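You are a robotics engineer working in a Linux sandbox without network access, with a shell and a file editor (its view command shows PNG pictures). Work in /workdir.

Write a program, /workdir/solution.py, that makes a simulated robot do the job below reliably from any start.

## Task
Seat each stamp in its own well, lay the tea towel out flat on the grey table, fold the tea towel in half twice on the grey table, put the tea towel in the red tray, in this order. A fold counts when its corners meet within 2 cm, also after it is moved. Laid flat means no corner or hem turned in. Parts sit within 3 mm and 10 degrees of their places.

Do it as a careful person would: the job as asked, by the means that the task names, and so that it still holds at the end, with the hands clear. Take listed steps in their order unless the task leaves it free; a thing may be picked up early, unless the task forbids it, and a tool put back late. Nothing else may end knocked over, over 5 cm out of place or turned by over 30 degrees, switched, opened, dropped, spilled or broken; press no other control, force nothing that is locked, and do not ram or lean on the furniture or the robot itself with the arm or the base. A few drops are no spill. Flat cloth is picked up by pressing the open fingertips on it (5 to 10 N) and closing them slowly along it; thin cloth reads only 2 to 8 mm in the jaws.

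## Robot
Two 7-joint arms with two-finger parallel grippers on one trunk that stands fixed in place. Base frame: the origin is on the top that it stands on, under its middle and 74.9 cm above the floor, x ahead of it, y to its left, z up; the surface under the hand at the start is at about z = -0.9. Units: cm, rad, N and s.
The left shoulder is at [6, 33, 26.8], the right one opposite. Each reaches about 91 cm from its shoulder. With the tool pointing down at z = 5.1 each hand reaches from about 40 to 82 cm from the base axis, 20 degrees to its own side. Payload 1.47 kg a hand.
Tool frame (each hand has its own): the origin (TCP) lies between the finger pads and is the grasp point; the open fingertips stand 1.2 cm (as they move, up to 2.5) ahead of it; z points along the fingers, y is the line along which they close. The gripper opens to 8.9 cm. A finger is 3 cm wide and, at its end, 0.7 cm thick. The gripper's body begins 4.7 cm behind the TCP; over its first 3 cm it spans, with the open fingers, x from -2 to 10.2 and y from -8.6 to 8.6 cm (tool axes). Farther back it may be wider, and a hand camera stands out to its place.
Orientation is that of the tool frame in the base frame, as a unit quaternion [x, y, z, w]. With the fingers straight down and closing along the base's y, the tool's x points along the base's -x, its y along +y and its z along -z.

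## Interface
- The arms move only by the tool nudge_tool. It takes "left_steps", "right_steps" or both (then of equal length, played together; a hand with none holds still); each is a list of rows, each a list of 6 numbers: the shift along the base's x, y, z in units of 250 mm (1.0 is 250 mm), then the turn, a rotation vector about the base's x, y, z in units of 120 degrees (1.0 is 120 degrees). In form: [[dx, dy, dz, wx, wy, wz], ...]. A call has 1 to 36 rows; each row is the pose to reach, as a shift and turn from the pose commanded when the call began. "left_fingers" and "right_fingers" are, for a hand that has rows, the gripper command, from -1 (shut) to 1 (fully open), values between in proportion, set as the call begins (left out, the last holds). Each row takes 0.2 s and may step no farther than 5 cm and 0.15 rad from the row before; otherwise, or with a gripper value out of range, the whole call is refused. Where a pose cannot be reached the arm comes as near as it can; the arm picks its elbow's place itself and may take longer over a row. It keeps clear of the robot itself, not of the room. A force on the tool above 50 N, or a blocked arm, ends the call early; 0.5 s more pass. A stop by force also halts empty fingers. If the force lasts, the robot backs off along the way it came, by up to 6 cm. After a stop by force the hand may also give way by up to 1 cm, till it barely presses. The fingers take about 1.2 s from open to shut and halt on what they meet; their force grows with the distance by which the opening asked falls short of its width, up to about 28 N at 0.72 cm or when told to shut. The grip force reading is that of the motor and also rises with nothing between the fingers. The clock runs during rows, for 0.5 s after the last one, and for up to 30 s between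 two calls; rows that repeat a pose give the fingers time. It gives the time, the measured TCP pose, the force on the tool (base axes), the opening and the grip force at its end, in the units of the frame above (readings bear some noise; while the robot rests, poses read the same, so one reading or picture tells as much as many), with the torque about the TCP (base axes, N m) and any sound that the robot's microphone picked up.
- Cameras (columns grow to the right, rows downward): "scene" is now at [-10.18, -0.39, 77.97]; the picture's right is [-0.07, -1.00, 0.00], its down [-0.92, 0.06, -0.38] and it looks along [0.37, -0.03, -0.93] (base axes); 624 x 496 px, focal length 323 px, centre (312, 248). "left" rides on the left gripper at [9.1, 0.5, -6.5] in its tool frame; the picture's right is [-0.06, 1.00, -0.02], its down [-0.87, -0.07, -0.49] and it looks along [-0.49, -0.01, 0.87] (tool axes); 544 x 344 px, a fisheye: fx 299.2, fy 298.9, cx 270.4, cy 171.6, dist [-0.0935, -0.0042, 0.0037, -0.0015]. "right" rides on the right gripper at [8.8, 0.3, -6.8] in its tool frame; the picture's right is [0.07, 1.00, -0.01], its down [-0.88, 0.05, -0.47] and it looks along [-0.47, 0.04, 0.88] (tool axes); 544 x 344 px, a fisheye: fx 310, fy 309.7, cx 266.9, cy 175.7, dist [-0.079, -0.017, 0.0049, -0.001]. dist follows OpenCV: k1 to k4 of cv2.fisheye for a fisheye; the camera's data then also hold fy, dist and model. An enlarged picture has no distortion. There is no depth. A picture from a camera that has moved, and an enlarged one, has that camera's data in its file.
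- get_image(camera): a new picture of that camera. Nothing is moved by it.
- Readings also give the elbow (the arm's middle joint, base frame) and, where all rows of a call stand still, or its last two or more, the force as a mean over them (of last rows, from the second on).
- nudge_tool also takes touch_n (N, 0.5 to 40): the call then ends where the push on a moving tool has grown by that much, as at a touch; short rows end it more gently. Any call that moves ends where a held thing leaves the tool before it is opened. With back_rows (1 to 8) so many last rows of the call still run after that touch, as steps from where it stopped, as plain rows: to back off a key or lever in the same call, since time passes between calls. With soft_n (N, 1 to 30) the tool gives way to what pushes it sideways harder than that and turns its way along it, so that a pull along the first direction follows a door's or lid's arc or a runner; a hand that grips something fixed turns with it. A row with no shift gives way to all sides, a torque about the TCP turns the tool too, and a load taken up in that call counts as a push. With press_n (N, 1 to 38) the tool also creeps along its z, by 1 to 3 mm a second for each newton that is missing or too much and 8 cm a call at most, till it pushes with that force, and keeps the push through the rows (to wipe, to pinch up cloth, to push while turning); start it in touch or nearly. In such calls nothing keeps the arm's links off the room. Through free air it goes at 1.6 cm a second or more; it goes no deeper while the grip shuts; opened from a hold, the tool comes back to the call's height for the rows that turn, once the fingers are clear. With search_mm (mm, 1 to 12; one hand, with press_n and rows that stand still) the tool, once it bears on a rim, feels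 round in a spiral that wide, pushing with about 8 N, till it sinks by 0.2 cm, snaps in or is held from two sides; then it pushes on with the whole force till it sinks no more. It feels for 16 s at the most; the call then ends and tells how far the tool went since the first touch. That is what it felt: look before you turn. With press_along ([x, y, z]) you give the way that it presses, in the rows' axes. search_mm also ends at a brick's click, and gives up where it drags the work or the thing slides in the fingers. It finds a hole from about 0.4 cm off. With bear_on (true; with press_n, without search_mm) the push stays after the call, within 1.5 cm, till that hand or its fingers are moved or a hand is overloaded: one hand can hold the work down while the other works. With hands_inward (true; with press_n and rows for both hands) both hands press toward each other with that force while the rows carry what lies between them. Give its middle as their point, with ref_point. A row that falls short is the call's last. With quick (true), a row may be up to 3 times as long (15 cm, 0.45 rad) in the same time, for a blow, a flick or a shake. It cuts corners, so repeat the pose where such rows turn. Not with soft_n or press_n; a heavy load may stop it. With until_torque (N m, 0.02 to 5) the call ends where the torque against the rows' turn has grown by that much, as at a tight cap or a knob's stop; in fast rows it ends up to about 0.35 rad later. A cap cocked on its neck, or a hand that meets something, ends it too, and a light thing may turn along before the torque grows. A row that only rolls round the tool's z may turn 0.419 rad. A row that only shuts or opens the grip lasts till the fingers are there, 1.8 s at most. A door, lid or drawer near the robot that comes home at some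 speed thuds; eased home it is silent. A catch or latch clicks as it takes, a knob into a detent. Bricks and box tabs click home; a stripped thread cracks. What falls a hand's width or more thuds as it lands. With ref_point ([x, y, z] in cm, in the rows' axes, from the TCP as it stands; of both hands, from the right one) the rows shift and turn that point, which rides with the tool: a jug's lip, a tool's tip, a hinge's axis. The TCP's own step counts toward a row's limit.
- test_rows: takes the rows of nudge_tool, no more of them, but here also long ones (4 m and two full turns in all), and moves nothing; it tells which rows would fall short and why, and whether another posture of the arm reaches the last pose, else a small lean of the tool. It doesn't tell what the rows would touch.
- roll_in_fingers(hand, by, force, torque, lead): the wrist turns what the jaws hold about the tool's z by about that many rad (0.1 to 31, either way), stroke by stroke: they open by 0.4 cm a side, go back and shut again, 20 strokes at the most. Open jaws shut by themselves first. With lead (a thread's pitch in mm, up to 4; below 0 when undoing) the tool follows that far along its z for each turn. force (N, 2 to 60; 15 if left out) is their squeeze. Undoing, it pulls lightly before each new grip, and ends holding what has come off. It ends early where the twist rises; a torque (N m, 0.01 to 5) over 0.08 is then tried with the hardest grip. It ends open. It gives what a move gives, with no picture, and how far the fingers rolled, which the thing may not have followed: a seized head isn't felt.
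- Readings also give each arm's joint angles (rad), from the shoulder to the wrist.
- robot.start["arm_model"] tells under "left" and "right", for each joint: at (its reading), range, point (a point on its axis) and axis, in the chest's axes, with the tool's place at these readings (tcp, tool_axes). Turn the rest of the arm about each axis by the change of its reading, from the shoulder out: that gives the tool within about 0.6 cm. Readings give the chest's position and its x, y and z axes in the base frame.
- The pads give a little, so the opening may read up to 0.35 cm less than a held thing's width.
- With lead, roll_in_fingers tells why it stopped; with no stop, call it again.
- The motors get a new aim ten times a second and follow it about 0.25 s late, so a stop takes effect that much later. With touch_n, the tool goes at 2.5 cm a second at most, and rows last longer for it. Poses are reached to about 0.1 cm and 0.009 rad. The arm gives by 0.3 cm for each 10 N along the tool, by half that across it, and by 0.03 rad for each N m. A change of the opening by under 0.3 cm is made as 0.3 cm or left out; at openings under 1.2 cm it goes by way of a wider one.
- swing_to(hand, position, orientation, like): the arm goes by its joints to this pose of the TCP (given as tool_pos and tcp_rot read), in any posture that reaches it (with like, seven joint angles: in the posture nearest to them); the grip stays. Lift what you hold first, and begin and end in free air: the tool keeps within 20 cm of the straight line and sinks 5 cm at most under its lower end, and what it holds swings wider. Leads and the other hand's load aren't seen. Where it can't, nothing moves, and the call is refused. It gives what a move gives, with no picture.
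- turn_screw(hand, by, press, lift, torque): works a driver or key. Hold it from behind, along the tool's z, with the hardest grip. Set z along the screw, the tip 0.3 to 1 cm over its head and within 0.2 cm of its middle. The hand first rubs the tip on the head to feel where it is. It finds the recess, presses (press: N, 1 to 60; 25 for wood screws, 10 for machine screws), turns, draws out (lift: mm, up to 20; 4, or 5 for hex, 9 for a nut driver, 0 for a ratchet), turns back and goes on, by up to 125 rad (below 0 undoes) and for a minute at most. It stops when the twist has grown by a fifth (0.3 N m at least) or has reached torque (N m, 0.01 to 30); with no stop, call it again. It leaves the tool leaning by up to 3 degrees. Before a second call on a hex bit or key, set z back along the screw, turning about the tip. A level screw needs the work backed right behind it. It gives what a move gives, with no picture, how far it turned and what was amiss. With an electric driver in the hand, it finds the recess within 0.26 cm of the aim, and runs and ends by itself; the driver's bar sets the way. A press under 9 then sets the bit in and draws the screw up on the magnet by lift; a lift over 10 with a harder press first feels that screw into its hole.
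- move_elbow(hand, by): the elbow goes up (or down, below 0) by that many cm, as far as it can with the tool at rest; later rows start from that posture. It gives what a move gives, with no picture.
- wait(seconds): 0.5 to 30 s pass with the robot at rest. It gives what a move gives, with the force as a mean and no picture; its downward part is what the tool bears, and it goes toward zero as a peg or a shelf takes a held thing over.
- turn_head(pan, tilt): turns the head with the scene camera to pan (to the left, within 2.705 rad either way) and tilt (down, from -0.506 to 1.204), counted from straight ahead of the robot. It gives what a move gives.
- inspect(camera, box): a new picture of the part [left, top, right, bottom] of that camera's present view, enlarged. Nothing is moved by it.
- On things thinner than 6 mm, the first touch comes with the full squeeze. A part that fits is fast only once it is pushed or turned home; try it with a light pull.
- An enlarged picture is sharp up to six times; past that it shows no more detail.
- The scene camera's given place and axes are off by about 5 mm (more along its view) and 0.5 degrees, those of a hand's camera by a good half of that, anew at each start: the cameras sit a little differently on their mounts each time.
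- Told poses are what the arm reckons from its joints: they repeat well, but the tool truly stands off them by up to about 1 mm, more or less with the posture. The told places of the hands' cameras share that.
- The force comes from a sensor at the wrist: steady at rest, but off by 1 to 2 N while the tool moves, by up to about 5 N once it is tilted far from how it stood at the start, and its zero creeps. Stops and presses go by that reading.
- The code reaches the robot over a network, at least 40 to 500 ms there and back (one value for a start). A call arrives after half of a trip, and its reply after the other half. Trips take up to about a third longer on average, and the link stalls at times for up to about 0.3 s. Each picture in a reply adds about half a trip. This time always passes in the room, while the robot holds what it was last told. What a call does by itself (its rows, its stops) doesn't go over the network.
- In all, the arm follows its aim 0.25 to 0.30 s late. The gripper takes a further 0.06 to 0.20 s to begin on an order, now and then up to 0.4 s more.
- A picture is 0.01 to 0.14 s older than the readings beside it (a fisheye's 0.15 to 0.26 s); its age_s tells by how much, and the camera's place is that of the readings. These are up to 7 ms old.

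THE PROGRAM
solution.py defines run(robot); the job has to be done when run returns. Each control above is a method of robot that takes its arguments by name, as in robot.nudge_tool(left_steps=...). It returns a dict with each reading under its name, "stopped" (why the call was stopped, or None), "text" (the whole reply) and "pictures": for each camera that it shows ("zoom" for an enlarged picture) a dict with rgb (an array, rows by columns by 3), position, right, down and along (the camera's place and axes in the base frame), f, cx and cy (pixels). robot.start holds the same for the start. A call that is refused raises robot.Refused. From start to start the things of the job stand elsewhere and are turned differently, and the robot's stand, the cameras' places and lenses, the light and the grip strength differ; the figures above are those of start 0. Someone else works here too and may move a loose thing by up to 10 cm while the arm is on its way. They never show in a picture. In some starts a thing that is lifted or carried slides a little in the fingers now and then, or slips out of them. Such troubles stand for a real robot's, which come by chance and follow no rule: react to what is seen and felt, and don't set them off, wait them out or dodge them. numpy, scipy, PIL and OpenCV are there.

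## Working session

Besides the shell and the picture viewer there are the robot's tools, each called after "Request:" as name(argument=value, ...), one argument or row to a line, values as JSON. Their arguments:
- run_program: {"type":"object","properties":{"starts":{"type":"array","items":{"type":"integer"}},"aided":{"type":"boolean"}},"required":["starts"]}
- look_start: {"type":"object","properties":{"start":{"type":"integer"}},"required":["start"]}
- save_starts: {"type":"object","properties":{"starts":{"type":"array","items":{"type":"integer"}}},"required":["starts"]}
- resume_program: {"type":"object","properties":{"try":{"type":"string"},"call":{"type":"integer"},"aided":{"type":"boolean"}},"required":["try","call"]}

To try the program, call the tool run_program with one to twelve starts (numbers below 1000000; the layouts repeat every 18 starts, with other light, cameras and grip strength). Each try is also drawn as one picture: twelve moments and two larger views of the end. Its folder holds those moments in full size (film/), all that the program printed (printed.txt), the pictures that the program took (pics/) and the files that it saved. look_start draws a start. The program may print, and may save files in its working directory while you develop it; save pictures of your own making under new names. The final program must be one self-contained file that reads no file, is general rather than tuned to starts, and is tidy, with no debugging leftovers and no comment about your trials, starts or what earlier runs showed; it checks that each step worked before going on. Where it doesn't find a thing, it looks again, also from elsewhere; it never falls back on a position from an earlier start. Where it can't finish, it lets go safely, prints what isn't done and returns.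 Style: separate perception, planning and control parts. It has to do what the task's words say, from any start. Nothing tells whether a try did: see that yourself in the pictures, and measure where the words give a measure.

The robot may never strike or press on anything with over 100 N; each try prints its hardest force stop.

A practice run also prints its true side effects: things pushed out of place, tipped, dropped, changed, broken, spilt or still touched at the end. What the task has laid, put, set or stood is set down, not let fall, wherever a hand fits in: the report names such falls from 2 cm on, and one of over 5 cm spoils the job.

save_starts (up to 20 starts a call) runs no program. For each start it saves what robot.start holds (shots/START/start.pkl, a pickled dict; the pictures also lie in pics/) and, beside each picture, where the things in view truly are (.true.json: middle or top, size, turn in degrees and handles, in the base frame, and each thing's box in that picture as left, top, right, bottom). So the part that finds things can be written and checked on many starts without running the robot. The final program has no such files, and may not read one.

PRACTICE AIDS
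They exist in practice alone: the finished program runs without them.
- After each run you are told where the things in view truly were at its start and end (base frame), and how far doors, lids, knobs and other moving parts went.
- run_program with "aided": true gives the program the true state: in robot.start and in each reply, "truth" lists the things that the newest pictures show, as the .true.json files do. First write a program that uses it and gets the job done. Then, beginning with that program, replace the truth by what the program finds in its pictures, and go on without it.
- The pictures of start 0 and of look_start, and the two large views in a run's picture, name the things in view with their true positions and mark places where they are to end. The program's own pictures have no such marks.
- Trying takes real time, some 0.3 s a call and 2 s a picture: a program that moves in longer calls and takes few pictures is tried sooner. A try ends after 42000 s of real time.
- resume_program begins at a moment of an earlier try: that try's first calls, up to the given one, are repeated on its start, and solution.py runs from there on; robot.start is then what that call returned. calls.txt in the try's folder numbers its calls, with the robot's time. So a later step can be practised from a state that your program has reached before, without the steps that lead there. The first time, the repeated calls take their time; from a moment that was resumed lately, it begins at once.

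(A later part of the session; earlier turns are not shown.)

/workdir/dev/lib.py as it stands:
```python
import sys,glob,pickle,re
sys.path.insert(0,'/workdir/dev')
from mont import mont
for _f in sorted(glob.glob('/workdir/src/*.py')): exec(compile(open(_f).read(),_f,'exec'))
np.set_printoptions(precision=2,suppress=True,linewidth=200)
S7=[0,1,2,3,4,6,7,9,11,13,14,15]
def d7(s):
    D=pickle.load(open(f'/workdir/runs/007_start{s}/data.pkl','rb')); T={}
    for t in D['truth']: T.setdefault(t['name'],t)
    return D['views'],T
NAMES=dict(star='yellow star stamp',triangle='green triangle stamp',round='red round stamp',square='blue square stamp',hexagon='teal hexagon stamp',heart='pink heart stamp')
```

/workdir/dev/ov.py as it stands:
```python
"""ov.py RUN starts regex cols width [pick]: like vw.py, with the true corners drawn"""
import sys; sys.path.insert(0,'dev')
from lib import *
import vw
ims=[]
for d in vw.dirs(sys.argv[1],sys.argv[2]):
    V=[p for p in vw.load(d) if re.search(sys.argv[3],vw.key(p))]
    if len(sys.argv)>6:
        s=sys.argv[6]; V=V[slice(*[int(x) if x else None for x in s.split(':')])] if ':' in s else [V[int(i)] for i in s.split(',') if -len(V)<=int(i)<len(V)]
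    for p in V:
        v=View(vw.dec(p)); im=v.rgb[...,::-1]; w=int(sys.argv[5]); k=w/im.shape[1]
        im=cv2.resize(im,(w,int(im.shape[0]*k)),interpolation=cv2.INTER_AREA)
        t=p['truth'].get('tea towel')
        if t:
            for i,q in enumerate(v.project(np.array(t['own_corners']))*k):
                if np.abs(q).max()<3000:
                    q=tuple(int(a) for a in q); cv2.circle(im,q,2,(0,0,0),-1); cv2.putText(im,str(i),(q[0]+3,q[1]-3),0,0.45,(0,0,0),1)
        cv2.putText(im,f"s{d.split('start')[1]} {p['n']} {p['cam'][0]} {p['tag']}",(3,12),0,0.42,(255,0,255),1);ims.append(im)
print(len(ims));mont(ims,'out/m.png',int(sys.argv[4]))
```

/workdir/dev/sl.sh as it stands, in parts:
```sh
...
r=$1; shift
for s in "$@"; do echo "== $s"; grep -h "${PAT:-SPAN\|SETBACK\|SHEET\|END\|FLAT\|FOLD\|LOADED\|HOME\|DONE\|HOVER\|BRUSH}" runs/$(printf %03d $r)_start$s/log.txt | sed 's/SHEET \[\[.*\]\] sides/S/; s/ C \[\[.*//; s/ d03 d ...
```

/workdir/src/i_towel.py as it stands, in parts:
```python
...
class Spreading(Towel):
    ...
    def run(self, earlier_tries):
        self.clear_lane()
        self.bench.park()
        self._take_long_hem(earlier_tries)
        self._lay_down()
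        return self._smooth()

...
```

Request:
run_program(
  starts=[18,20,21,22,24,25,26,27,29,31,34,35],
  aided=true,
)

```text
start 18: the program ran to its end; ended at 616 s after 403 calls; force stops 0; side effects: none; picture: runs/038_start18/film.png
truly, at the start (base frame, cm): yellow star stamp middle [43.3, -37.0, 1.5], turned -107.0 degrees; green triangle stamp middle [55.4, -27.8, 0.9], turned 21.0 degrees; red round stamp middle [46.7, -48.6, 1.5], turned -44.0 degrees; blue square stamp middle [51.2, -38.5, 1.5], turned 173.0 degrees; teal hexagon stamp middle [43.4, -27.2, 1.2], turned -131.0 degrees; pink heart stamp middle [43.1, -43.0, 1.5], turned -142.0 degrees; tea towel middle [33.8, -5.0, 1.4], its own corners [[20.1, -6.8, -0.8], [34.8, -9.8, -0.8], [43.3, 0.2, -0.8], [29.3, -6.7, 5.5]], 21% lying open; grey table top [21.6, -2.6, -0.9], turned -93.0 degrees; red tray top [43.3, 22.5, -0.5], turned -76.0 degrees; grey project board middle [39.6, -37.8, -0.4], turned 75.0 degrees; wooden stamp holder middle [33.4, -36.2, 0.4], turned 75.0 degrees; red tray middle [43.3, 22.5, 0.6], turned 104.0 degrees
truly, at the end (base frame, cm): yellow star stamp middle [43.3, -37.0, 1.5], turned -107.0 degrees; green triangle stamp middle [55.4, -27.8, 0.9], turned 21.0 degrees; red round stamp middle [46.7, -48.6, 1.5], turned -44.0 degrees; blue square stamp middle [51.2, -38.5, 1.5], turned 173.0 degrees; teal hexagon stamp middle [43.4, -27.2, 1.2], turned -131.0 degrees; pink heart stamp middle [43.1, -43.0, 1.5], turned -142.0 degrees; tea towel middle [45.9, 23.9, -0.1], its own corners [[57.0, 18.4, 0.7], [56.7, 18.6, -0.4], [57.7, 18.9, 1.0], [56.4, 18.8, 0.1]], 25% lying open; grey table top [21.6, -2.6, -0.9], turned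 -93.0 degrees; red tray top [43.4, 22.7, -0.5], turned -76.0 degrees; red tray middle [43.4, 22.7, 0.6], turned 104.0 degrees; grey project board middle [39.6, -37.8, -0.4], turned 75.0 degrees; wooden stamp holder middle [33.4, -36.2, 0.4], turned 75.0 degrees
All steps are done.

start 20: the program ran to its end; ended at 560 s after 384 calls; force stops 0; side effects: none; picture: runs/038_start20/film.png
truly, at the start (base frame, cm): yellow star stamp middle [49.7, -34.0, 2.2], turned 21.0 degrees; green triangle stamp middle [58.6, -19.7, 1.9], turned 123.0 degrees; red round stamp middle [49.4, -40.4, 2.2], turned -21.0 degrees; blue square stamp middle [57.6, -31.6, 2.2], turned -57.0 degrees; teal hexagon stamp middle [51.3, -19.8, 1.9], turned -162.0 degrees; pink heart stamp middle [59.4, -39.6, 2.2], turned 71.0 degrees; tea towel middle [39.2, 2.0, 1.4], its own corners [[27.4, -6.5, -0.3], [43.1, -2.3, -0.3], [45.6, 11.1, -0.3], [32.5, 9.3, -0.1]], 27% lying open; grey table top [21.4, 0.0, -0.4], turned -84.0 degrees; red tray top [35.9, 33.0, 0.0], turned -75.0 degrees; wooden stamp holder middle [37.9, -35.3, 0.9], turned 105.0 degrees; grey project board middle [44.7, -33.5, 0.1], turned 105.0 degrees; red tray middle [35.9, 33.0, 1.0], turned 105.0 degrees
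truly, at the end (base frame, cm): yellow star stamp middle [49.7, -34.0, 2.2], turned 21.0 degrees; green triangle stamp middle [58.6, -19.7, 1.9], turned 123.0 degrees; red round stamp middle [49.4, -40.4, 2.2], turned -21.0 degrees; blue square stamp middle [57.6, -31.6, 2.2], turned -57.0 degrees; teal hexagon stamp middle [51.3, -19.8, 1.9], turned -162.0 degrees; pink heart stamp middle [59.4, -39.6, 2.2], turned 71.0 degrees; tea towel middle [38.2, 33.5, 0.4], its own corners [[49.4, 28.3, 0.7], [49.9, 28.8, 0.1], [49.7, 28.9, 0.3], [49.6, 28.2, 0.3]], 25% lying open; grey table top [21.4, 0.0, -0.4], turned -84.0 degrees; red tray top [35.9, 32.9, 0.0], turned -75.0 degrees; grey project board middle [44.7, -33.5, 0.1], turned 105.0 degrees; wooden stamp holder middle [37.9, -35.3, 0.9], turned 105.0 degrees; red tray middle [35.9, 32.9, 1.0], turned 105.0 degrees
All steps are done.

start 21: the program ran to its end; ended at 321 s after 219 calls; force stops 0; side effects: gift tray was pushed out of place; picture: runs/038_start21/film.png
truly, at the start (base frame, cm): yellow star stamp middle [42.0, -31.4, 2.3], turned 24.0 degrees; green triangle stamp middle [45.5, -36.9, 2.3], turned -91.0 degrees; red round stamp middle [42.4, -50.4, 2.0], turned -88.0 degrees; blue square stamp middle [41.7, -42.7, 2.3], turned 169.0 degrees; teal hexagon stamp middle [51.8, -30.4, 2.3], turned -17.0 degrees; pink heart stamp middle [49.0, -47.4, 2.3], turned 177.0 degrees; tea towel middle [38.0, -3.7, 1.7], its own corners [[25.7, -9.8, -0.1], [41.3, -8.3, -0.1], [44.9, 5.1, -0.1], [31.4, 1.8, 0.3]], 26% lying open; grey table top [17.4, -5.0, -0.2], turned -89.0 degrees; red tray top [36.5, 29.9, 0.2], turned -86.0 degrees; grey project board middle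 [38.0, -38.6, 0.3], turned 89.0 degrees; wooden stamp holder middle [31.7, -38.5, 1.3], turned 89.0 degrees
truly, at the end (base frame, cm): yellow star stamp middle [42.0, -31.4, 2.3], turned 24.0 degrees; green triangle stamp middle [45.5, -36.9, 2.3], turned -91.0 degrees; red round stamp middle [42.4, -50.4, 2.0], turned -88.0 degrees; blue square stamp middle [41.7, -42.7, 2.3], turned 169.0 degrees; teal hexagon stamp middle [51.8, -30.4, 2.3], turned -17.0 degrees; pink heart stamp middle [49.0, -47.4, 2.3], turned 177.0 degrees; tea towel middle [40.7, -6.2, 0.9], its own corners [[24.5, -9.2, 0.4], [43.4, -18.2, -0.1], [45.3, -21.2, 0.2], [33.0, 10.1, 0.2]], 43% lying open; grey table top [17.4, -5.0, -0.2], turned -89.0 degrees; red tray top [41.0, 39.5, 0.2], turned -88.0 degrees; red tray middle [41.0, 39.5, 1.3], turned 92.0 degrees; grey project board middle [38.0, -38.6, 0.3], turned 89.0 degrees; wooden stamp holder middle [31.7, -38.5, 1.3], turned 89.0 degrees; dauber middle [42.8, 68.6, 2.5], turned -89.0 degrees
Starting over with the towel: the hands would meet.
Starting over with the towel: no corner was free.
Starting over with the towel: no long hem was found.
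Starting over with the towel: stopped in row 9 (left hand): the held thing left the tool; the commanded pose is now the measured one.

start 22: the program ran to its end; ended at 702 s after 406 calls; force stops 0; side effects: none; picture: runs/038_start22/film.png
truly, at the start (base frame, cm): yellow star stamp middle [41.8, -48.9, 1.9], turned 172.0 degrees; green triangle stamp middle [41.2, -27.4, 2.3], turned 42.0 degrees; red round stamp middle [43.4, -41.4, 2.3], turned -165.0 degrees; blue square stamp middle [54.6, -38.5, 2.3], turned -65.0 degrees; teal hexagon stamp middle [54.2, -28.6, 2.3], turned -143.0 degrees; pink heart stamp middle [55.1, -47.7, 1.7], turned -115.0 degrees; tea towel middle [38.8, -6.3, 1.9], its own corners [[24.3, -9.8, 0.0], [41.5, -11.2, 0.0], [48.3, 0.5, 0.0], [35.0, -0.5, 0.1]], 23% lying open; grey table top [22.4, -1.8, -0.1], turned -94.0 degrees; red tray top [41.0, 23.9, 0.3], turned -87.0 degrees; grey project board middle [40.0, -36.9, 0.4], turned 94.0 degrees; wooden stamp holder middle [32.8, -37.4, 1.2], turned 94.0 degrees; red tray middle [41.0, 23.9, 1.4], turned 93.0 degrees
truly, at the end (base frame, cm): yellow star stamp middle [41.8, -48.9, 1.9], turned 172.0 degrees; green triangle stamp middle [41.2, -27.4, 2.3], turned 42.0 degrees; red round stamp middle [43.4, -41.4, 2.3], turned -165.0 degrees; blue square stamp middle [54.6, -38.5, 2.3], turned -65.0 degrees; teal hexagon stamp middle [54.2, -28.6, 2.3], turned -143.0 degrees; pink heart stamp middle [55.1, -47.7, 1.7], turned -115.0 degrees; tea towel middle [43.9, 23.9, 0.9], its own corners [[54.3, 16.4, 1.5], [53.7, 16.8, 0.7], [54.5, 17.2, 0.8], [54.5, 17.0, 1.0]], 25% lying open; grey table top [22.4, -1.8, -0.1], turned -94.0 degrees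; red tray top [41.3, 24.0, 0.3], turned -88.0 degrees; red tray middle [41.3, 24.0, 1.4], turned 92.0 degrees; grey project board middle [40.0, -36.9, 0.4], turned 94.0 degrees; wooden stamp holder middle [32.8, -37.4, 1.2], turned 94.0 degrees
All steps are done.

start 24: the program ran to its end; ended at 671 s after 407 calls; force stops 0; side effects: none; picture: runs/038_start24/film.png
truly, at the start (base frame, cm): yellow star stamp middle [47.5, -40.0, 1.9], turned -80.0 degrees; green triangle stamp middle [55.0, -26.3, 1.3], turned 37.0 degrees; red round stamp middle [44.9, -45.6, 1.9], turned 6.0 degrees; blue square stamp middle [44.5, -35.4, 1.9], turned -171.0 degrees; teal hexagon stamp middle [42.0, -25.0, 1.3], turned -167.0 degrees; pink heart stamp middle [54.6, -47.6, 1.3], turned -46.0 degrees; tea towel middle [36.6, 2.1, 1.5], its own corners [[22.9, -2.1, -0.5], [39.3, -3.5, -0.5], [46.2, 9.2, -0.5], [30.8, 5.6, -0.5]], 24% lying open; grey table top [21.7, -0.2, -0.6], turned -93.0 degrees; red tray top [41.6, 27.7, -0.2], turned -78.0 degrees; wooden stamp holder middle [33.4, -35.4, 1.1], turned 80.0 degrees; grey project board middle [39.9, -36.3, 0.0], turned 80.0 degrees
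truly, at the end (base frame, cm): yellow star stamp middle [47.5, -40.0, 1.9], turned -80.0 degrees; green triangle stamp middle [55.0, -26.3, 1.3], turned 37.0 degrees; red round stamp middle [44.9, -45.6, 1.9], turned 6.0 degrees; blue square stamp middle [44.5, -35.4, 1.9], turned -171.0 degrees; teal hexagon stamp middle [42.0, -25.0, 1.3], turned -167.0 degrees; pink heart stamp middle [54.6, -47.6, 1.3], turned -46.0 degrees; tea towel middle [44.0, 28.5, 0.2], its own corners [[55.4, 22.5, 0.4], [55.3, 24.0, -0.1], [55.4, 23.8, 0.1], [55.4, 22.9, 0.3]], 26% lying open; grey table top [21.7, -0.2, -0.6], turned -93.0 degrees; red tray top [41.6, 28.1, -0.2], turned -79.0 degrees; red tray middle [41.6, 28.1, 0.9], turned 101.0 degrees; grey project board middle [39.9, -36.3, 0.0], turned 80.0 degrees; wooden stamp holder middle [33.4, -35.4, 1.1], turned 80.0 degrees
All steps are done.

start 25: the program ran to its end; ended at 1037 s after 629 calls; force stops 0; side effects: none; picture: runs/038_start25/film.png
truly, at the start (base frame, cm): yellow star stamp middle [44.3, -30.9, 1.7], turned -177.0 degrees; green triangle stamp middle [55.9, -26.2, 1.0], turned 146.0 degrees; red round stamp middle [43.6, -37.9, 1.7], turned -130.0 degrees; blue square stamp middle [54.2, -35.8, 1.7], turned 77.0 degrees; teal hexagon stamp middle [44.0, -42.8, 1.7], turned 8.0 degrees; pink heart stamp middle [51.0, -41.9, 1.7], turned 76.0 degrees; tea towel middle [31.4, -1.1, 1.5], its own corners [[18.7, -6.5, -0.7], [34.2, -5.1, -0.7], [39.2, 7.2, -0.7], [26.7, 3.7, -0.7]], 20% lying open; grey table top [20.1, -3.5, -0.8], turned -87.0 degrees; red tray top [39.9, 23.5, -0.4], turned -104.0 degrees; wooden stamp holder middle [33.4, -39.0, 0.5], turned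 98.0 degrees; grey project board middle [40.4, -38.0, -0.2], turned 98.0 degrees; red tray middle [39.9, 23.5, 0.6], turned 76.0 degrees
truly, at the end (base frame, cm): yellow star stamp middle [44.3, -30.9, 1.7], turned -177.0 degrees; green triangle stamp middle [55.9, -26.2, 1.0], turned 146.0 degrees; red round stamp middle [43.6, -37.9, 1.7], turned -130.0 degrees; blue square stamp middle [54.2, -35.8, 1.7], turned 77.0 degrees; teal hexagon stamp middle [44.0, -42.8, 1.7], turned 8.0 degrees; pink heart stamp middle [51.0, -41.9, 1.7], turned 76.0 degrees; tea towel middle [42.1, 22.8, 0.1], its own corners [[51.6, 19.0, 0.5], [51.9, 19.0, 0.7], [49.9, 13.2, 0.6], [50.7, 14.5, 0.5]], 24% lying open; grey table top [20.1, -3.5, -0.8], turned -87.0 degrees; red tray top [39.9, 23.5, -0.4], turned -104.0 degrees; red tray middle [39.9, 23.5, 0.6], turned 76.0 degrees; grey project board middle [40.4, -38.0, -0.2], turned 98.0 degrees; wooden stamp holder middle [33.4, -39.0, 0.5], turned 98.0 degrees
Starting over with the towel: the towel is not in sight.
Starting over with the towel: a corner or a hem is turned in.
All steps are done.

start 26: the program ran to its end; ended at 582 s after 338 calls; force stops 0; side effects: gift tray was pushed out of place; picture: runs/038_start26/film.png
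truly, at the start (base frame, cm): yellow star stamp middle [42.7, -35.4, 2.4], turned 15.0 degrees; green triangle stamp middle [50.7, -36.9, 2.4], turned -59.0 degrees; red round stamp middle [40.7, -50.2, 2.4], turned 71.0 degrees; blue square stamp middle [52.8, -48.7, 2.4], turned -66.0 degrees; teal hexagon stamp middle [52.9, -41.2, 2.4], turned -31.0 degrees; pink heart stamp middle [42.9, -42.4, 2.4], turned 65.0 degrees; tea towel middle [35.5, -10.5, 1.9], its own corners [[22.3, -14.1, -0.1], [34.6, -16.2, 0.0], [44.3, -2.9, -0.1], [31.0, -3.8, 0.0]], 21% lying open; grey table top [21.2, -6.4, -0.2], turned -93.0 degrees; red tray top [42.2, 23.5, 0.2], turned -103.0 degrees; grey project board middle [39.6, -41.9, 0.3], turned 87.0 degrees; wooden stamp holder middle [32.5, -41.5, 1.5], turned 87.0 degrees; red tray middle [42.2, 23.5, 1.2], turned 77.0 degrees
truly, at the end (base frame, cm): yellow star stamp middle [42.7, -35.4, 2.4], turned 15.0 degrees; green triangle stamp middle [50.7, -36.9, 2.4], turned -59.0 degrees; red round stamp middle [40.7, -50.2, 2.4], turned 71.0 degrees; blue square stamp middle [52.8, -48.7, 2.4], turned -66.0 degrees; teal hexagon stamp middle [52.9, -41.2, 2.4], turned -31.0 degrees; pink heart stamp middle [42.9, -42.4, 2.4], turned 65.0 degrees; tea towel middle [47.5, 2.2, 0.8], its own corners [[54.0, 17.2, 1.2], [36.4, 2.6, -0.1], [28.7, -8.5, 0.3], [54.4, 17.3, 1.1]], 48% lying open; grey table top [21.2, -6.4, -0.2], turned -93.0 degrees; red tray top [47.6, 40.4, 0.2], turned -93.0 degrees; red tray middle [47.6, 40.4, 1.2], turned 87.0 degrees; grey project board middle [39.6, -41.9, 0.3], turned 87.0 degrees; wooden stamp holder middle [32.5, -41.5, 1.5], turned 87.0 degrees; dauber middle [52.4, 64.9,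 2.5], turned -93.0 degrees
Starting over with the towel: a corner or a hem is turned in.
Starting over with the towel: no long hem was found.
Starting over with the towel: no corner was free.
Starting over with the towel: the corner has moved.

start 27: the program ran to its end; ended at 1040 s after 599 calls; force stops 0; side effects: none; picture: runs/038_start27/film.png
truly, at the start (base frame, cm): yellow star stamp middle [48.2, -24.7, 2.1], turned 135.0 degrees; green triangle stamp middle [41.2, -26.3, 2.1], turned -85.0 degrees; red round stamp middle [41.3, -38.6, 2.1], turned -21.0 degrees; blue square stamp middle [48.0, -33.7, 2.1], turned 98.0 degrees; teal hexagon stamp middle [44.2, -20.2, 1.9], turned 154.0 degrees; pink heart stamp middle [51.8, -38.6, 2.1], turned 177.0 degrees; tea towel middle [40.8, 6.3, 1.6], its own corners [[27.7, 0.5, -0.3], [43.6, 2.3, -0.3], [49.1, 14.1, -0.3], [34.0, 6.7, 1.8]], 21% lying open; grey table top [19.3, 3.1, -0.4], turned -90.0 degrees; red tray top [42.4, 31.9, 0.0], turned -87.0 degrees; grey project board middle [38.2, -31.7, 0.2], turned 92.0 degrees; wooden stamp holder middle [31.3, -31.9, 1.0], turned 92.0 degrees; red tray middle [42.4, 31.9, 1.1], turned 93.0 degrees
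truly, at the end (base frame, cm): yellow star stamp middle [48.2, -24.7, 2.1], turned 135.0 degrees; green triangle stamp middle [41.2, -26.3, 2.1], turned -85.0 degrees; red round stamp middle [41.3, -38.6, 2.1], turned -21.0 degrees; blue square stamp middle [48.0, -33.7, 2.1], turned 98.0 degrees; teal hexagon stamp middle [44.2, -20.2, 1.9], turned 154.0 degrees; pink heart stamp middle [51.8, -38.6, 2.1], turned 177.0 degrees; tea towel middle [44.0, 32.3, 0.4], its own corners [[54.7, 24.8, 1.0], [54.9, 25.5, 1.0], [47.4, 25.4, 1.2], [54.8, 25.9, 0.6]], 26% lying open; grey table top [19.3, 3.1, -0.4], turned -90.0 degrees; red tray top [42.4, 32.2, 0.0], turned -87.0 degrees; red tray middle [42.4, 32.2, 1.1], turned 93.0 degrees; grey project board middle [38.2, -31.7, 0.2], turned 92.0 degrees; wooden stamp holder middle [31.3, -31.9, 1.0], turned 92.0 degrees
Starting over with the towel: the towel did not open.
Starting over with the towel: the towel cannot be pinched.
Starting over with the towel: the towel cannot be pinched.
All steps are done.

start 29: the program ran to its end; ended at 643 s after 421 calls; force stops 0; side effects: none; picture: runs/038_start29/film.png
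truly, at the start (base frame, cm): yellow star stamp middle [49.7, -28.1, 1.8], turned -87.0 degrees; green triangle stamp middle [57.1, -26.5, 1.2], turned -95.0 degrees; red round stamp middle [53.4, -33.3, 1.8], turned -140.0 degrees; blue square stamp middle [58.0, -39.8, 1.5], turned -6.0 degrees; teal hexagon stamp middle [45.0, -46.0, 1.8], turned -116.0 degrees; pink heart stamp middle [52.8, -46.5, 1.8], turned -138.0 degrees; tea towel middle [40.4, 1.9, 1.1], its own corners [[26.6, -3.9, -0.8], [42.4, -3.5, -0.8], [48.3, 9.5, -0.8], [38.3, 7.2, -0.8]], 24% lying open; grey table top [21.0, -2.4, -0.9], turned -89.0 degrees; red tray top [40.6, 27.5, -0.5], turned -88.0 degrees; wooden stamp holder middle [33.3, -38.5, 0.7], turned 97.0 degrees; grey project board middle [40.6, -37.6, -0.4], turned 97.0 degrees; red tray middle [40.6, 27.5, 0.6], turned 92.0 degrees
truly, at the end (base frame, cm): yellow star stamp middle [49.7, -28.1, 1.8], turned -87.0 degrees; green triangle stamp middle [57.1, -26.5, 1.2], turned -95.0 degrees; red round stamp middle [53.4, -33.3, 1.8], turned -140.0 degrees; blue square stamp middle [58.0, -39.8, 1.5], turned -6.0 degrees; teal hexagon stamp middle [45.0, -46.0, 1.8], turned -116.0 degrees; pink heart stamp middle [52.8, -46.5, 1.8], turned -138.0 degrees; tea towel middle [42.5, 27.2, -0.1], its own corners [[52.3, 20.1, -0.2], [53.7, 19.7, -0.4], [52.7, 25.5, 0.0], [47.3, 31.2, -0.2]], 25% lying open; grey table top [21.0, -2.4, -0.9], turned -89.0 degrees; red tray top [40.4, 27.1, -0.5], turned -87.0 degrees; red tray middle [40.4, 27.1, 0.6], turned 93.0 degrees; grey project board middle [40.6, -37.6, -0.4], turned 97.0 degrees; wooden stamp holder middle [33.3, -38.5, 0.7], turned 97.0 degrees
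All steps are done.

start 31: the program ran to its end; ended at 692 s after 426 calls; force stops 0; side effects: none; picture: runs/038_start31/film.png
truly, at the start (base frame, cm): yellow star stamp middle [49.1, -45.7, 1.8], turned 59.0 degrees; green triangle stamp middle [54.8, -34.2, 1.3], turned 81.0 degrees; red round stamp middle [42.9, -51.0, 1.7], turned -143.0 degrees; blue square stamp middle [47.1, -37.9, 1.8], turned 73.0 degrees; teal hexagon stamp middle [44.0, -32.1, 1.8], turned 153.0 degrees; pink heart stamp middle [42.3, -38.6, 1.8], turned 48.0 degrees; tea towel middle [35.1, -4.3, 1.5], its own corners [[21.5, -7.3, -0.6], [34.2, -10.3, -0.6], [43.0, 4.0, -0.6], [28.8, -4.9, 4.6]], 20% lying open; grey table top [21.9, -3.3, -0.7], turned -95.0 degrees; red tray top [45.7, 23.0, -0.3], turned -87.0 degrees; grey project board middle [37.4, -40.1, -0.2], turned 90.0 degrees; wooden stamp holder middle [30.3, -40.1, 0.6], turned 90.0 degrees; red tray middle [45.7, 23.0, 0.9], turned 93.0 degrees
truly, at the end (base frame, cm): yellow star stamp middle [49.1, -45.7, 1.8], turned 59.0 degrees; green triangle stamp middle [54.8, -34.2, 1.3], turned 81.0 degrees; red round stamp middle [42.9, -51.0, 1.7], turned -143.0 degrees; blue square stamp middle [47.1, -37.9, 1.8], turned 73.0 degrees; teal hexagon stamp middle [44.0, -32.1, 1.8], turned 153.0 degrees; pink heart stamp middle [42.3, -38.6, 1.8], turned 48.0 degrees; tea towel middle [48.8, 23.0, 0.3], its own corners [[59.2, 15.9, 0.9], [59.2, 15.8, 0.1], [59.1, 15.7, 0.2], [59.2, 16.2, 0.5]], 25% lying open; grey table top [21.9, -3.3, -0.7], turned -95.0 degrees; red tray top [45.7, 22.7, -0.3], turned -87.0 degrees; red tray middle [45.7, 22.7, 0.9], turned 93.0 degrees;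 grey project board middle [37.4, -40.1, -0.2], turned 90.0 degrees; wooden stamp holder middle [30.3, -40.1, 0.6], turned 90.0 degrees; dauber middle [54.8, 67.3, 1.9], turned -95.0 degrees
All steps are done.

start 34: the program ran to its end; ended at 586 s after 395 calls; force stops 0; side effects: none; picture: runs/038_start34/film.png
truly, at the start (base frame, cm): yellow star stamp middle [46.1, -41.1, 2.3], turned 118.0 degrees; green triangle stamp middle [42.7, -36.0, 2.3], turned 154.0 degrees; red round stamp middle [52.4, -43.7, 2.3], turned -18.0 degrees; blue square stamp middle [56.5, -40.3, 2.3], turned 103.0 degrees; teal hexagon stamp middle [49.7, -26.3, 2.3], turned -96.0 degrees; pink heart stamp middle [41.1, -28.1, 2.3], turned 161.0 degrees; tea towel middle [34.6, -4.0, 1.9], its own corners [[21.7, -10.0, -0.1], [37.7, -8.3, -0.1], [43.3, 2.9, -0.1], [28.1, -4.6, 3.3]], 22% lying open; grey table top [19.1, -4.5, -0.2], turned -87.0 degrees; red tray top [38.0, 28.6, 0.2], turned -90.0 degrees; wooden stamp holder middle [33.4, -39.8, 1.1], turned 109.0 degrees; grey project board middle [40.1, -37.6, 0.3], turned 109.0 degrees; red tray middle [38.0, 28.6, 1.3], turned 90.0 degrees
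truly, at the end (base frame, cm): yellow star stamp middle [46.1, -41.1, 2.3], turned 118.0 degrees; green triangle stamp middle [42.7, -36.0, 2.3], turned 154.0 degrees; red round stamp middle [52.4, -43.7, 2.3], turned -18.0 degrees; blue square stamp middle [56.5, -40.3, 2.3], turned 103.0 degrees; teal hexagon stamp middle [49.7, -26.3, 2.3], turned -96.0 degrees; pink heart stamp middle [41.1, -28.1, 2.3], turned 161.0 degrees; tea towel middle [39.9, 28.7, 0.8], its own corners [[49.4, 20.9, 1.1], [49.8, 21.0, 0.5], [49.7, 21.0, 0.6], [50.0, 21.3, 0.7]], 26% lying open; grey table top [19.1, -4.5, -0.2], turned -87.0 degrees; red tray top [38.0, 28.7, 0.2], turned -90.0 degrees; red tray middle [38.0, 28.7, 1.3], turned 90.0 degrees; grey project board middle [40.1, -37.6, 0.3], turned 109.0 degrees; wooden stamp holder middle [33.4, -39.8, 1.1], turned 109.0 degrees
All steps are done.

start 35: the program ran to its end; ended at 645 s after 411 calls; force stops 0; side effects: gift tray was pushed out of place; picture: runs/038_start35/film.png
truly, at the start (base frame, cm): yellow star stamp middle [39.5, -33.1, 2.3], turned 146.0 degrees; green triangle stamp middle [44.7, -28.4, 2.3], turned 178.0 degrees; red round stamp middle [40.1, -41.2, 2.3], turned -111.0 degrees; blue square stamp middle [46.7, -32.9, 2.3], turned 48.0 degrees; teal hexagon stamp middle [39.5, -26.8, 2.3], turned -6.0 degrees; pink heart stamp middle [47.8, -41.5, 2.3], turned 1.0 degrees; tea towel middle [33.4, -1.1, 1.8], its own corners [[19.2, -5.0, 0.0], [35.4, -5.3, 0.0], [43.9, 4.4, 0.0], [29.3, 3.8, 6.0]], 22% lying open; grey table top [18.1, 1.3, -0.1], turned -90.0 degrees; red tray top [36.9, 32.5, 0.3], turned -92.0 degrees; grey project board middle [36.8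, -33.0, 0.4], turned 95.0 degrees; wooden stamp holder middle [30.3, -33.6, 1.2], turned 95.0 degrees
truly, at the end (base frame, cm): yellow star stamp middle [39.5, -33.1, 2.3], turned 146.0 degrees; green triangle stamp middle [44.7, -28.4, 2.3], turned 178.0 degrees; red round stamp middle [40.1, -41.2, 2.3], turned -111.0 degrees; blue square stamp middle [46.7, -32.9, 2.3], turned 48.0 degrees; teal hexagon stamp middle [39.5, -26.8, 2.3], turned -6.0 degrees; pink heart stamp middle [47.8, -41.5, 2.3], turned 1.0 degrees; tea towel middle [47.3, -1.0, 0.3], its own corners [[55.2, -10.7, 0.6], [55.1, -10.3, 0.0], [54.6, -10.1, 0.1], [55.0, -10.7, 0.0]], 26% lying open; grey table top [18.1, 1.3, -0.1], turned -90.0 degrees; red tray top [41.1, 23.9, 0.3], turned -91.0 degrees; red tray middle [41.1, 23.9, 1.4], turned 89.0 degrees; grey project board middle [36.8, -33.0, 0.4], turned 95.0 degrees; wooden stamp holder middle [30.3, -33.6, 1.2], turned 95.0 degrees
Starting over with the towel: the towel is not in the fingers.
```

```bash
cd /workdir; for s in 18 20 22 24 31 34 25 27 29 35; do echo -n "s$s "; grep -h "FOLD\|LOADED\|HOME" runs/038_start$s/log.txt | sed 's/.*\] \([A-Z12]*\) d03 d12 d01 d32 \(.*\) all \([0-9.]*\).*/\1 \2 \3/' | awk '/FOLD1/{printf "F1 %s %s | ",$2,$3} !/FOLD1/{printf "%s %s | ",$1,$NF}'; grep -h "SCOOP" runs/038_start$s/log.txt | sed "s/.*('l', \[[^]]*\], \([0-9.]*\),.*('r', \[[^]]*\], \([0-9.]*\),.*/\1\/\2/" | tr '\n' ' '; echo; done; PAT='SEEN\|scooped\|placed\|released\|laid\|FOLD\|HOVER\|LEAN\|SETB\|STOP'; for s in 25 27 29 35; do echo == $s; awk '/FLAT/{f=1} f' runs/038_start$s/log.txt | grep "$PAT" | sed 's/ t=[0-9]*//; s/d03.* C//; s/ yaw.*//; s/, /,/g' | cut -c1-140; done
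```

```text
s18 F1 [1.7, 1.8, | FOLD2 1.6 | LOADED 1.7 | HOME 1.7 | 0.23/0.33 0.26/0.23 0.53/0.43 
s20 F1 [1.0, 0.5, | FOLD2 0.9 | LOADED 1.0 | HOME 0.9 | 0.2/0.2 0.27/0.27 0.59/0.39 
s22 F1 [1.7, 1.3, | FOLD2 1.0 | LOADED 1.1 | HOME 1.1 | 0.2/0.2 0.28/0.25 0.47/0.45 
s24 F1 [0.4, 0.4, | FOLD2 1.2 | LOADED 1.6 | HOME 1.6 | 0.2/0.2 0.28/0.25 0.39/0.39 
s31 F1 [1.7, 0.9, | FOLD2 1.1 | LOADED 0.8 | HOME 0.8 | 1.15/0.19 0.24/0.24 1.31/0.45 
s34 F1 [0.5, 1.6, | FOLD2 1.2 | LOADED 0.8 | HOME 0.8 | 0.19/0.19 0.29/0.29 0.43/0.53 
s25 F1 [4.6, 5.8, | FOLD2 5.5 | LOADED 6.2 | HOME 6.1 | 0.2/0.2 0.24/0.24 0.65/0.36 
s27 F1 [2.6, 1.5, | FOLD2 2.7 | LOADED 7.5 | HOME 7.5 | 0.21/0.21 0.29/1.2 0.44/0.44 
s29 F1 [4.8, 5.3, | FOLD2 13.4 | LOADED 13.3 | HOME 13.2 | 0.29/0.29 0.21/0.23 0.39/0.31 
s35 F1 [0.4, 0.3, | FOLD2 1.1 | 0.2/0.2 0.33/0.25 
== 25
[379] SEEN 1 [([-0.6,0.5],[[-0.1,-0.3]]),([-0.5,-0.6],[[0.0,0.7]])]
[381] LEAN 0.45
[390] scooped  [[61.6,-19.7,1.8],[59.3,22.4,1.7],[29.7,21.4,-0.5],[32.1,-21.7,-0.7]]
[395] SEEN -1 [([-0.7,0.6],[[0.3,-0.2]]),([-0.9,-0.4],[[0.3,0.3]])]
[397] placed  [[34.4,-20.8,2.3],[31.8,21.3,2.1],[29.2,21.2,-0.6],[32.0,-21.6,-0.7]]
[405] released  [[36.7,-20.9,1.1],[35.2,21.3,0.3],[29.2,21.2,-0.5],[31.9,-21.6,-0.7]]
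[417] laid  [[36.3,-20.9,-0.3],[35.0,21.2,0.2],[29.2,21.1,-0.5],[31.9,-22.1,-0.7]]
[434] FOLD1  [[36.3,-20.9,-0.3],[35.0,21.3,0.2],[29.2,21.1,-0.5],[31.9,-22.1,-0.7]]
[452] SEEN 1 [([0.1,-0.0],[[-0.0,0.1]]),([-0.0,0.0],[])]
[454] LEAN 0.46
[463] scooped  [[19.5,2.3,-0.3],[60.7,3.9,2.4],[60.3,9.4,2.1],[18.5,6.9,-0.7]]
[468] SEEN -1 [([-0.3,-0.2],[[0.7,-4.8],[0.0,-0.1]]),([0.3,-0.4],[])]
[470] placed  [[19.8,1.9,-0.2],[22.3,1.6,2.7],[22.6,7.1,2.6],[18.8,6.9,-0.6]]
[478] released  [[19.7,1.8,-0.3],[19.1,1.4,-0.2],[19.4,6.8,-0.5],[18.7,6.9,-0.7]]
[491] laid  [[19.9,1.9,-0.3],[19.3,1.5,-0.2],[19.6,7.0,-0.5],[18.9,6.9,-0.7]]
[505] FOLD2  [[19.9,1.9,-0.3],[19.3,1.5,-0.2],[19.6,7.0,-0.5],[18.9,6.9,-0.7]]
[572] SEEN 1 [([0.0,0.6],[]),([0.1,-0.8],[[-0.9,0.7],[-0.3,0.6]])]
[574] LEAN 0.46
[584] scooped  [[61.3,-0.8,3.1],[61.3,-0.5,3.8],[61.7,-6.6,3.1],[61.5,-5.1,2.5]]
[590] placed  [[49.5,22.4,4.4],[49.5,22.7,5.2],[49.9,16.6,4.4],[49.9,18.1,3.9]]
[598] released  [[53.7,23.1,0.6],[54.0,23.2,0.7],[53.7,17.0,0.6],[54.1,18.5,0.5]]
== 27
[377] SEEN 1 [([-0.6,-0.5],[[0.3,-0.2]]),([-0.3,-1.2],[[0.1,0.7]])]
[379] LEAN 0.45
[388] scooped  [[59.9,-17.9,2.3],[60.0,24.8,2.4],[30.9,25.2,-0.3],[31.4,-17.3,-0.3]]
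[393] SEEN -1 [([-0.5,0.6],[[0.3,-1.0]]),([-0.9,-0.2],[[1.3,-0.1]])]
[395] placed  [[32.5,-16.6,2.7],[32.9,26.2,2.8],[29.9,24.8,-0.2],[31.5,-17.2,-0.3]]
[403] released  [[30.3,-15.8,2.3],[29.9,26.1,0.3],[30.0,24.8,-0.3],[31.5,-17.2,-0.3]]
[415] laid  [[29.9,-16.2,1.4],[29.9,26.1,0.3],[29.9,24.8,-0.3],[31.6,-17.1,-0.3]]
[432] FOLD1  [[29.9,-16.2,1.4],[29.9,26.1,0.4],[29.9,24.8,-0.3],[31.6,-17.2,-0.3]]
[452] SEEN 1 [([-0.3,0.4],[[0.2,-0.2],[-1.1,-0.2]]),([0.1,0.2],[])]
[454] LEAN 0.48
[463] scooped  [[18.9,7.9,1.3],[60.4,8.0,2.7],[59.7,8.3,1.3],[18.1,6.3,-0.3]]
[468] SEEN -1 [([-0.1,-0.8],[[0.2,0.0],[-0.6,-1.5]]),([0.5,-0.4],[])]
[470] placed  [[19.8,7.8,1.7],[22.8,7.5,3.5],[22.9,7.8,2.0],[18.8,6.5,-0.3]]
[478] released  [[19.4,8.0,0.9],[19.1,7.4,0.7],[20.7,7.7,1.2],[18.7,6.4,-0.3]]
[491] laid  [[19.3,8.1,0.6],[19.1,7.5,0.5],[20.6,7.8,1.0],[18.7,6.4,-0.3]]
[505] FOLD2  [[19.3,8.1,0.7],[19.0,7.5,0.6],[20.6,7.8,1.0],[18.7,6.4,-0.3]]
[542] SEEN 1 [([0.1,0.4],[]),([0.3,-0.3],[[-0.7,0.4],[-0.4,1.1],[-1.9,0.9],[-0.0,2.2]])]
[544] LEAN 0.52
[554] scooped  [[60.8,-8.3,2.9],[60.9,-7.6,3.5],[60.2,-7.8,2.3],[60.8,-6.3,2.8]]
[560] placed  [[49.0,16.2,4.3],[48.9,16.8,4.7],[48.5,16.7,3.4],[49.0,18.2,4.0]]
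[568] released  [[52.7,16.3,1.1],[53.0,17.0,1.0],[45.5,17.3,1.2],[52.8,17.5,0.6]]
== 29
[200] SEEN 1 [([-0.2,-0.2],[[-0.3,-0.6]]),([-1.1,-0.5],[[0.3,0.6]])]
[202] LEAN 0.45
[211] scooped  [[32.5,22.4,-0.8],[32.1,-21.2,-0.8],[62.1,-21.3,1.6],[61.2,20.6,1.2]]
[216] SEEN -1 [([-1.2,-0.1],[[0.7,-0.0]]),([-0.5,-0.4],[[-0.1,0.3]])]
[218] placed  [[31.7,22.6,-0.8],[32.3,-20.7,-0.8],[34.7,-20.5,2.4],[35.2,21.3,2.0]]
[226] released  [[31.7,22.6,-0.8],[32.3,-20.7,-0.8],[37.4,-20.3,0.9],[36.1,21.7,0.9]]
[238] laid  [[31.7,22.6,-0.8],[32.3,-20.5,-0.8],[37.5,-20.5,0.1],[36.0,21.4,0.9]]
[255] FOLD1  [[31.7,22.6,-0.8],[32.3,-20.5,-0.8],[37.5,-20.5,0.1],[36.0,21.4,0.9]]
[274] SEEN 1 [([0.3,1.1],[[-0.4,-0.7]]),([-0.0,-0.1],[])]
[276] LEAN 0.44
[285] scooped  [[61.7,9.0,1.8],[19.8,8.2,-0.8],[20.0,2.9,0.1],[60.1,4.0,1.4]]
[290] SEEN -1 [([0.7,0.1],[[-0.5,-0.4]]),([0.8,-0.6],[])]
[292] placed  [[24.6,8.2,2.5],[20.2,8.2,-0.8],[20.4,3.0,0.1],[26.1,-3.8,-0.6]]
[300] released  [[21.3,7.9,-0.6],[20.2,8.2,-0.8],[20.3,3.0,-0.4],[26.1,-3.8,-0.6]]
[313] laid  [[21.4,7.8,-0.6],[20.4,8.2,-0.8],[20.4,2.9,-0.4],[26.2,-3.9,-0.6]]
[327] FOLD2  [[21.4,7.8,-0.6],[20.4,8.2,-0.8],[20.4,2.9,-0.4],[26.2,-3.9,-0.6]]
[364] SEEN 1 [([0.2,1.0],[]),([0.2,-0.5],[[-1.3,1.0],[-0.4,0.5]])]
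[366] LEAN 0.46
[376] scooped  [[62.5,-7.5,2.4],[62.7,-7.5,2.6],[62.6,-2.3,3.1],[60.1,4.4,-0.7]]
[382] placed  [[49.4,16.0,3.5],[49.6,16.0,3.7],[49.4,21.1,4.2],[47.6,27.8,-0.2]]
[390] released  [[52.9,16.5,-0.2],[54.3,16.0,-0.4],[53.5,22.0,0.0],[48.3,27.9,-0.2]]
== 35
[216] SEEN 1 [([-0.2,0.2],[[-0.1,-0.7]]),([-0.4,-0.9],[[0.1,0.5]])]
[218] LEAN 0.45
[227] scooped  [[29.3,25.9,0.0],[28.9,-17.1,0.0],[58.5,-17.9,2.5],[59.0,25.2,2.4]]
[232] SEEN -1 [([-0.8,0.2],[[0.7,-0.5]]),([-0.3,0.2],[[0.0,0.1]])]
[234] placed  [[28.6,26.1,0.0],[28.7,-16.7,0.1],[31.2,-17.1,2.9],[31.3,26.0,2.8]]
[242] released  [[28.7,26.1,0.0],[28.7,-16.7,0.0],[28.7,-16.9,0.2],[28.6,25.9,0.3]]
[254] laid  [[28.6,26.1,0.0],[28.7,-16.7,0.0],[28.8,-16.9,0.2],[28.6,25.8,0.3]]
[271] FOLD1  [[28.6,26.1,0.0],[28.7,-16.7,0.0],[28.8,-16.9,0.2],[28.6,25.8,0.3]]
[290] SEEN 1 [([-0.1,0.2],[[-0.0,-0.1],[-0.3,-0.2]]),([0.1,-0.0],[])]
[292] LEAN 0.48
[301] scooped  [[59.1,8.1,2.4],[17.7,9.2,0.0],[17.5,9.1,0.2],[59.0,7.9,2.5]]
[306] SEEN -1 [([-1.1,-0.5],[[1.1,-0.2],[0.9,-0.3]]),([0.8,-0.6],[])]
[308] placed  [[20.7,9.4,3.2],[18.1,8.8,0.0],[18.0,8.7,0.1],[20.6,9.3,3.2]]
[316] released  [[17.7,9.2,0.9],[18.1,8.9,0.0],[18.0,8.7,0.1],[17.7,9.2,0.4]]
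[329] laid  [[17.6,9.2,0.9],[18.1,8.8,0.0],[18.0,8.7,0.1],[17.7,9.1,0.4]]
[343] FOLD2  [[17.6,9.2,0.9],[18.1,8.8,0.0],[18.0,8.7,0.1],[17.7,9.1,0.4]]
[390] SEEN 1 [([-1.6,2.6],[]),([-0.2,-0.5],[[-0.1,0.5],[-0.5,0.8],[-0.3,0.9],[-0.1,0.6]])]
[392] LEAN 0.52
[401]   STOP stopped in row 2 (left hand): the held thing left the tool; the commanded pose is now the measured one
[401] SETBACK stopped in row 2 (left hand): the held thing left the tool; the commanded pose is now the measured one ['shut_and_lift','shift
[401] SETBACK the towel is not in the fingers ['_take_far_edge','_scoop','check']
```

```bash
cd /workdir && python3 - <<'EOF'
import subprocess,cv2,numpy as np
rows=[]
for s,rx in ((25,'^(399|401|407|409|422) '),(29,'^(220|222|228|230|243) '),(27,'^(420|562|564|570|572) ')):
    subprocess.run(['python3','dev/ov.py','38',str(s),rx,'5','330']); rows.append(cv2.imread('out/m.png'))
cv2.imwrite('out/m.png',np.vstack(rows))
EOF
```

```text
5
5
5
```

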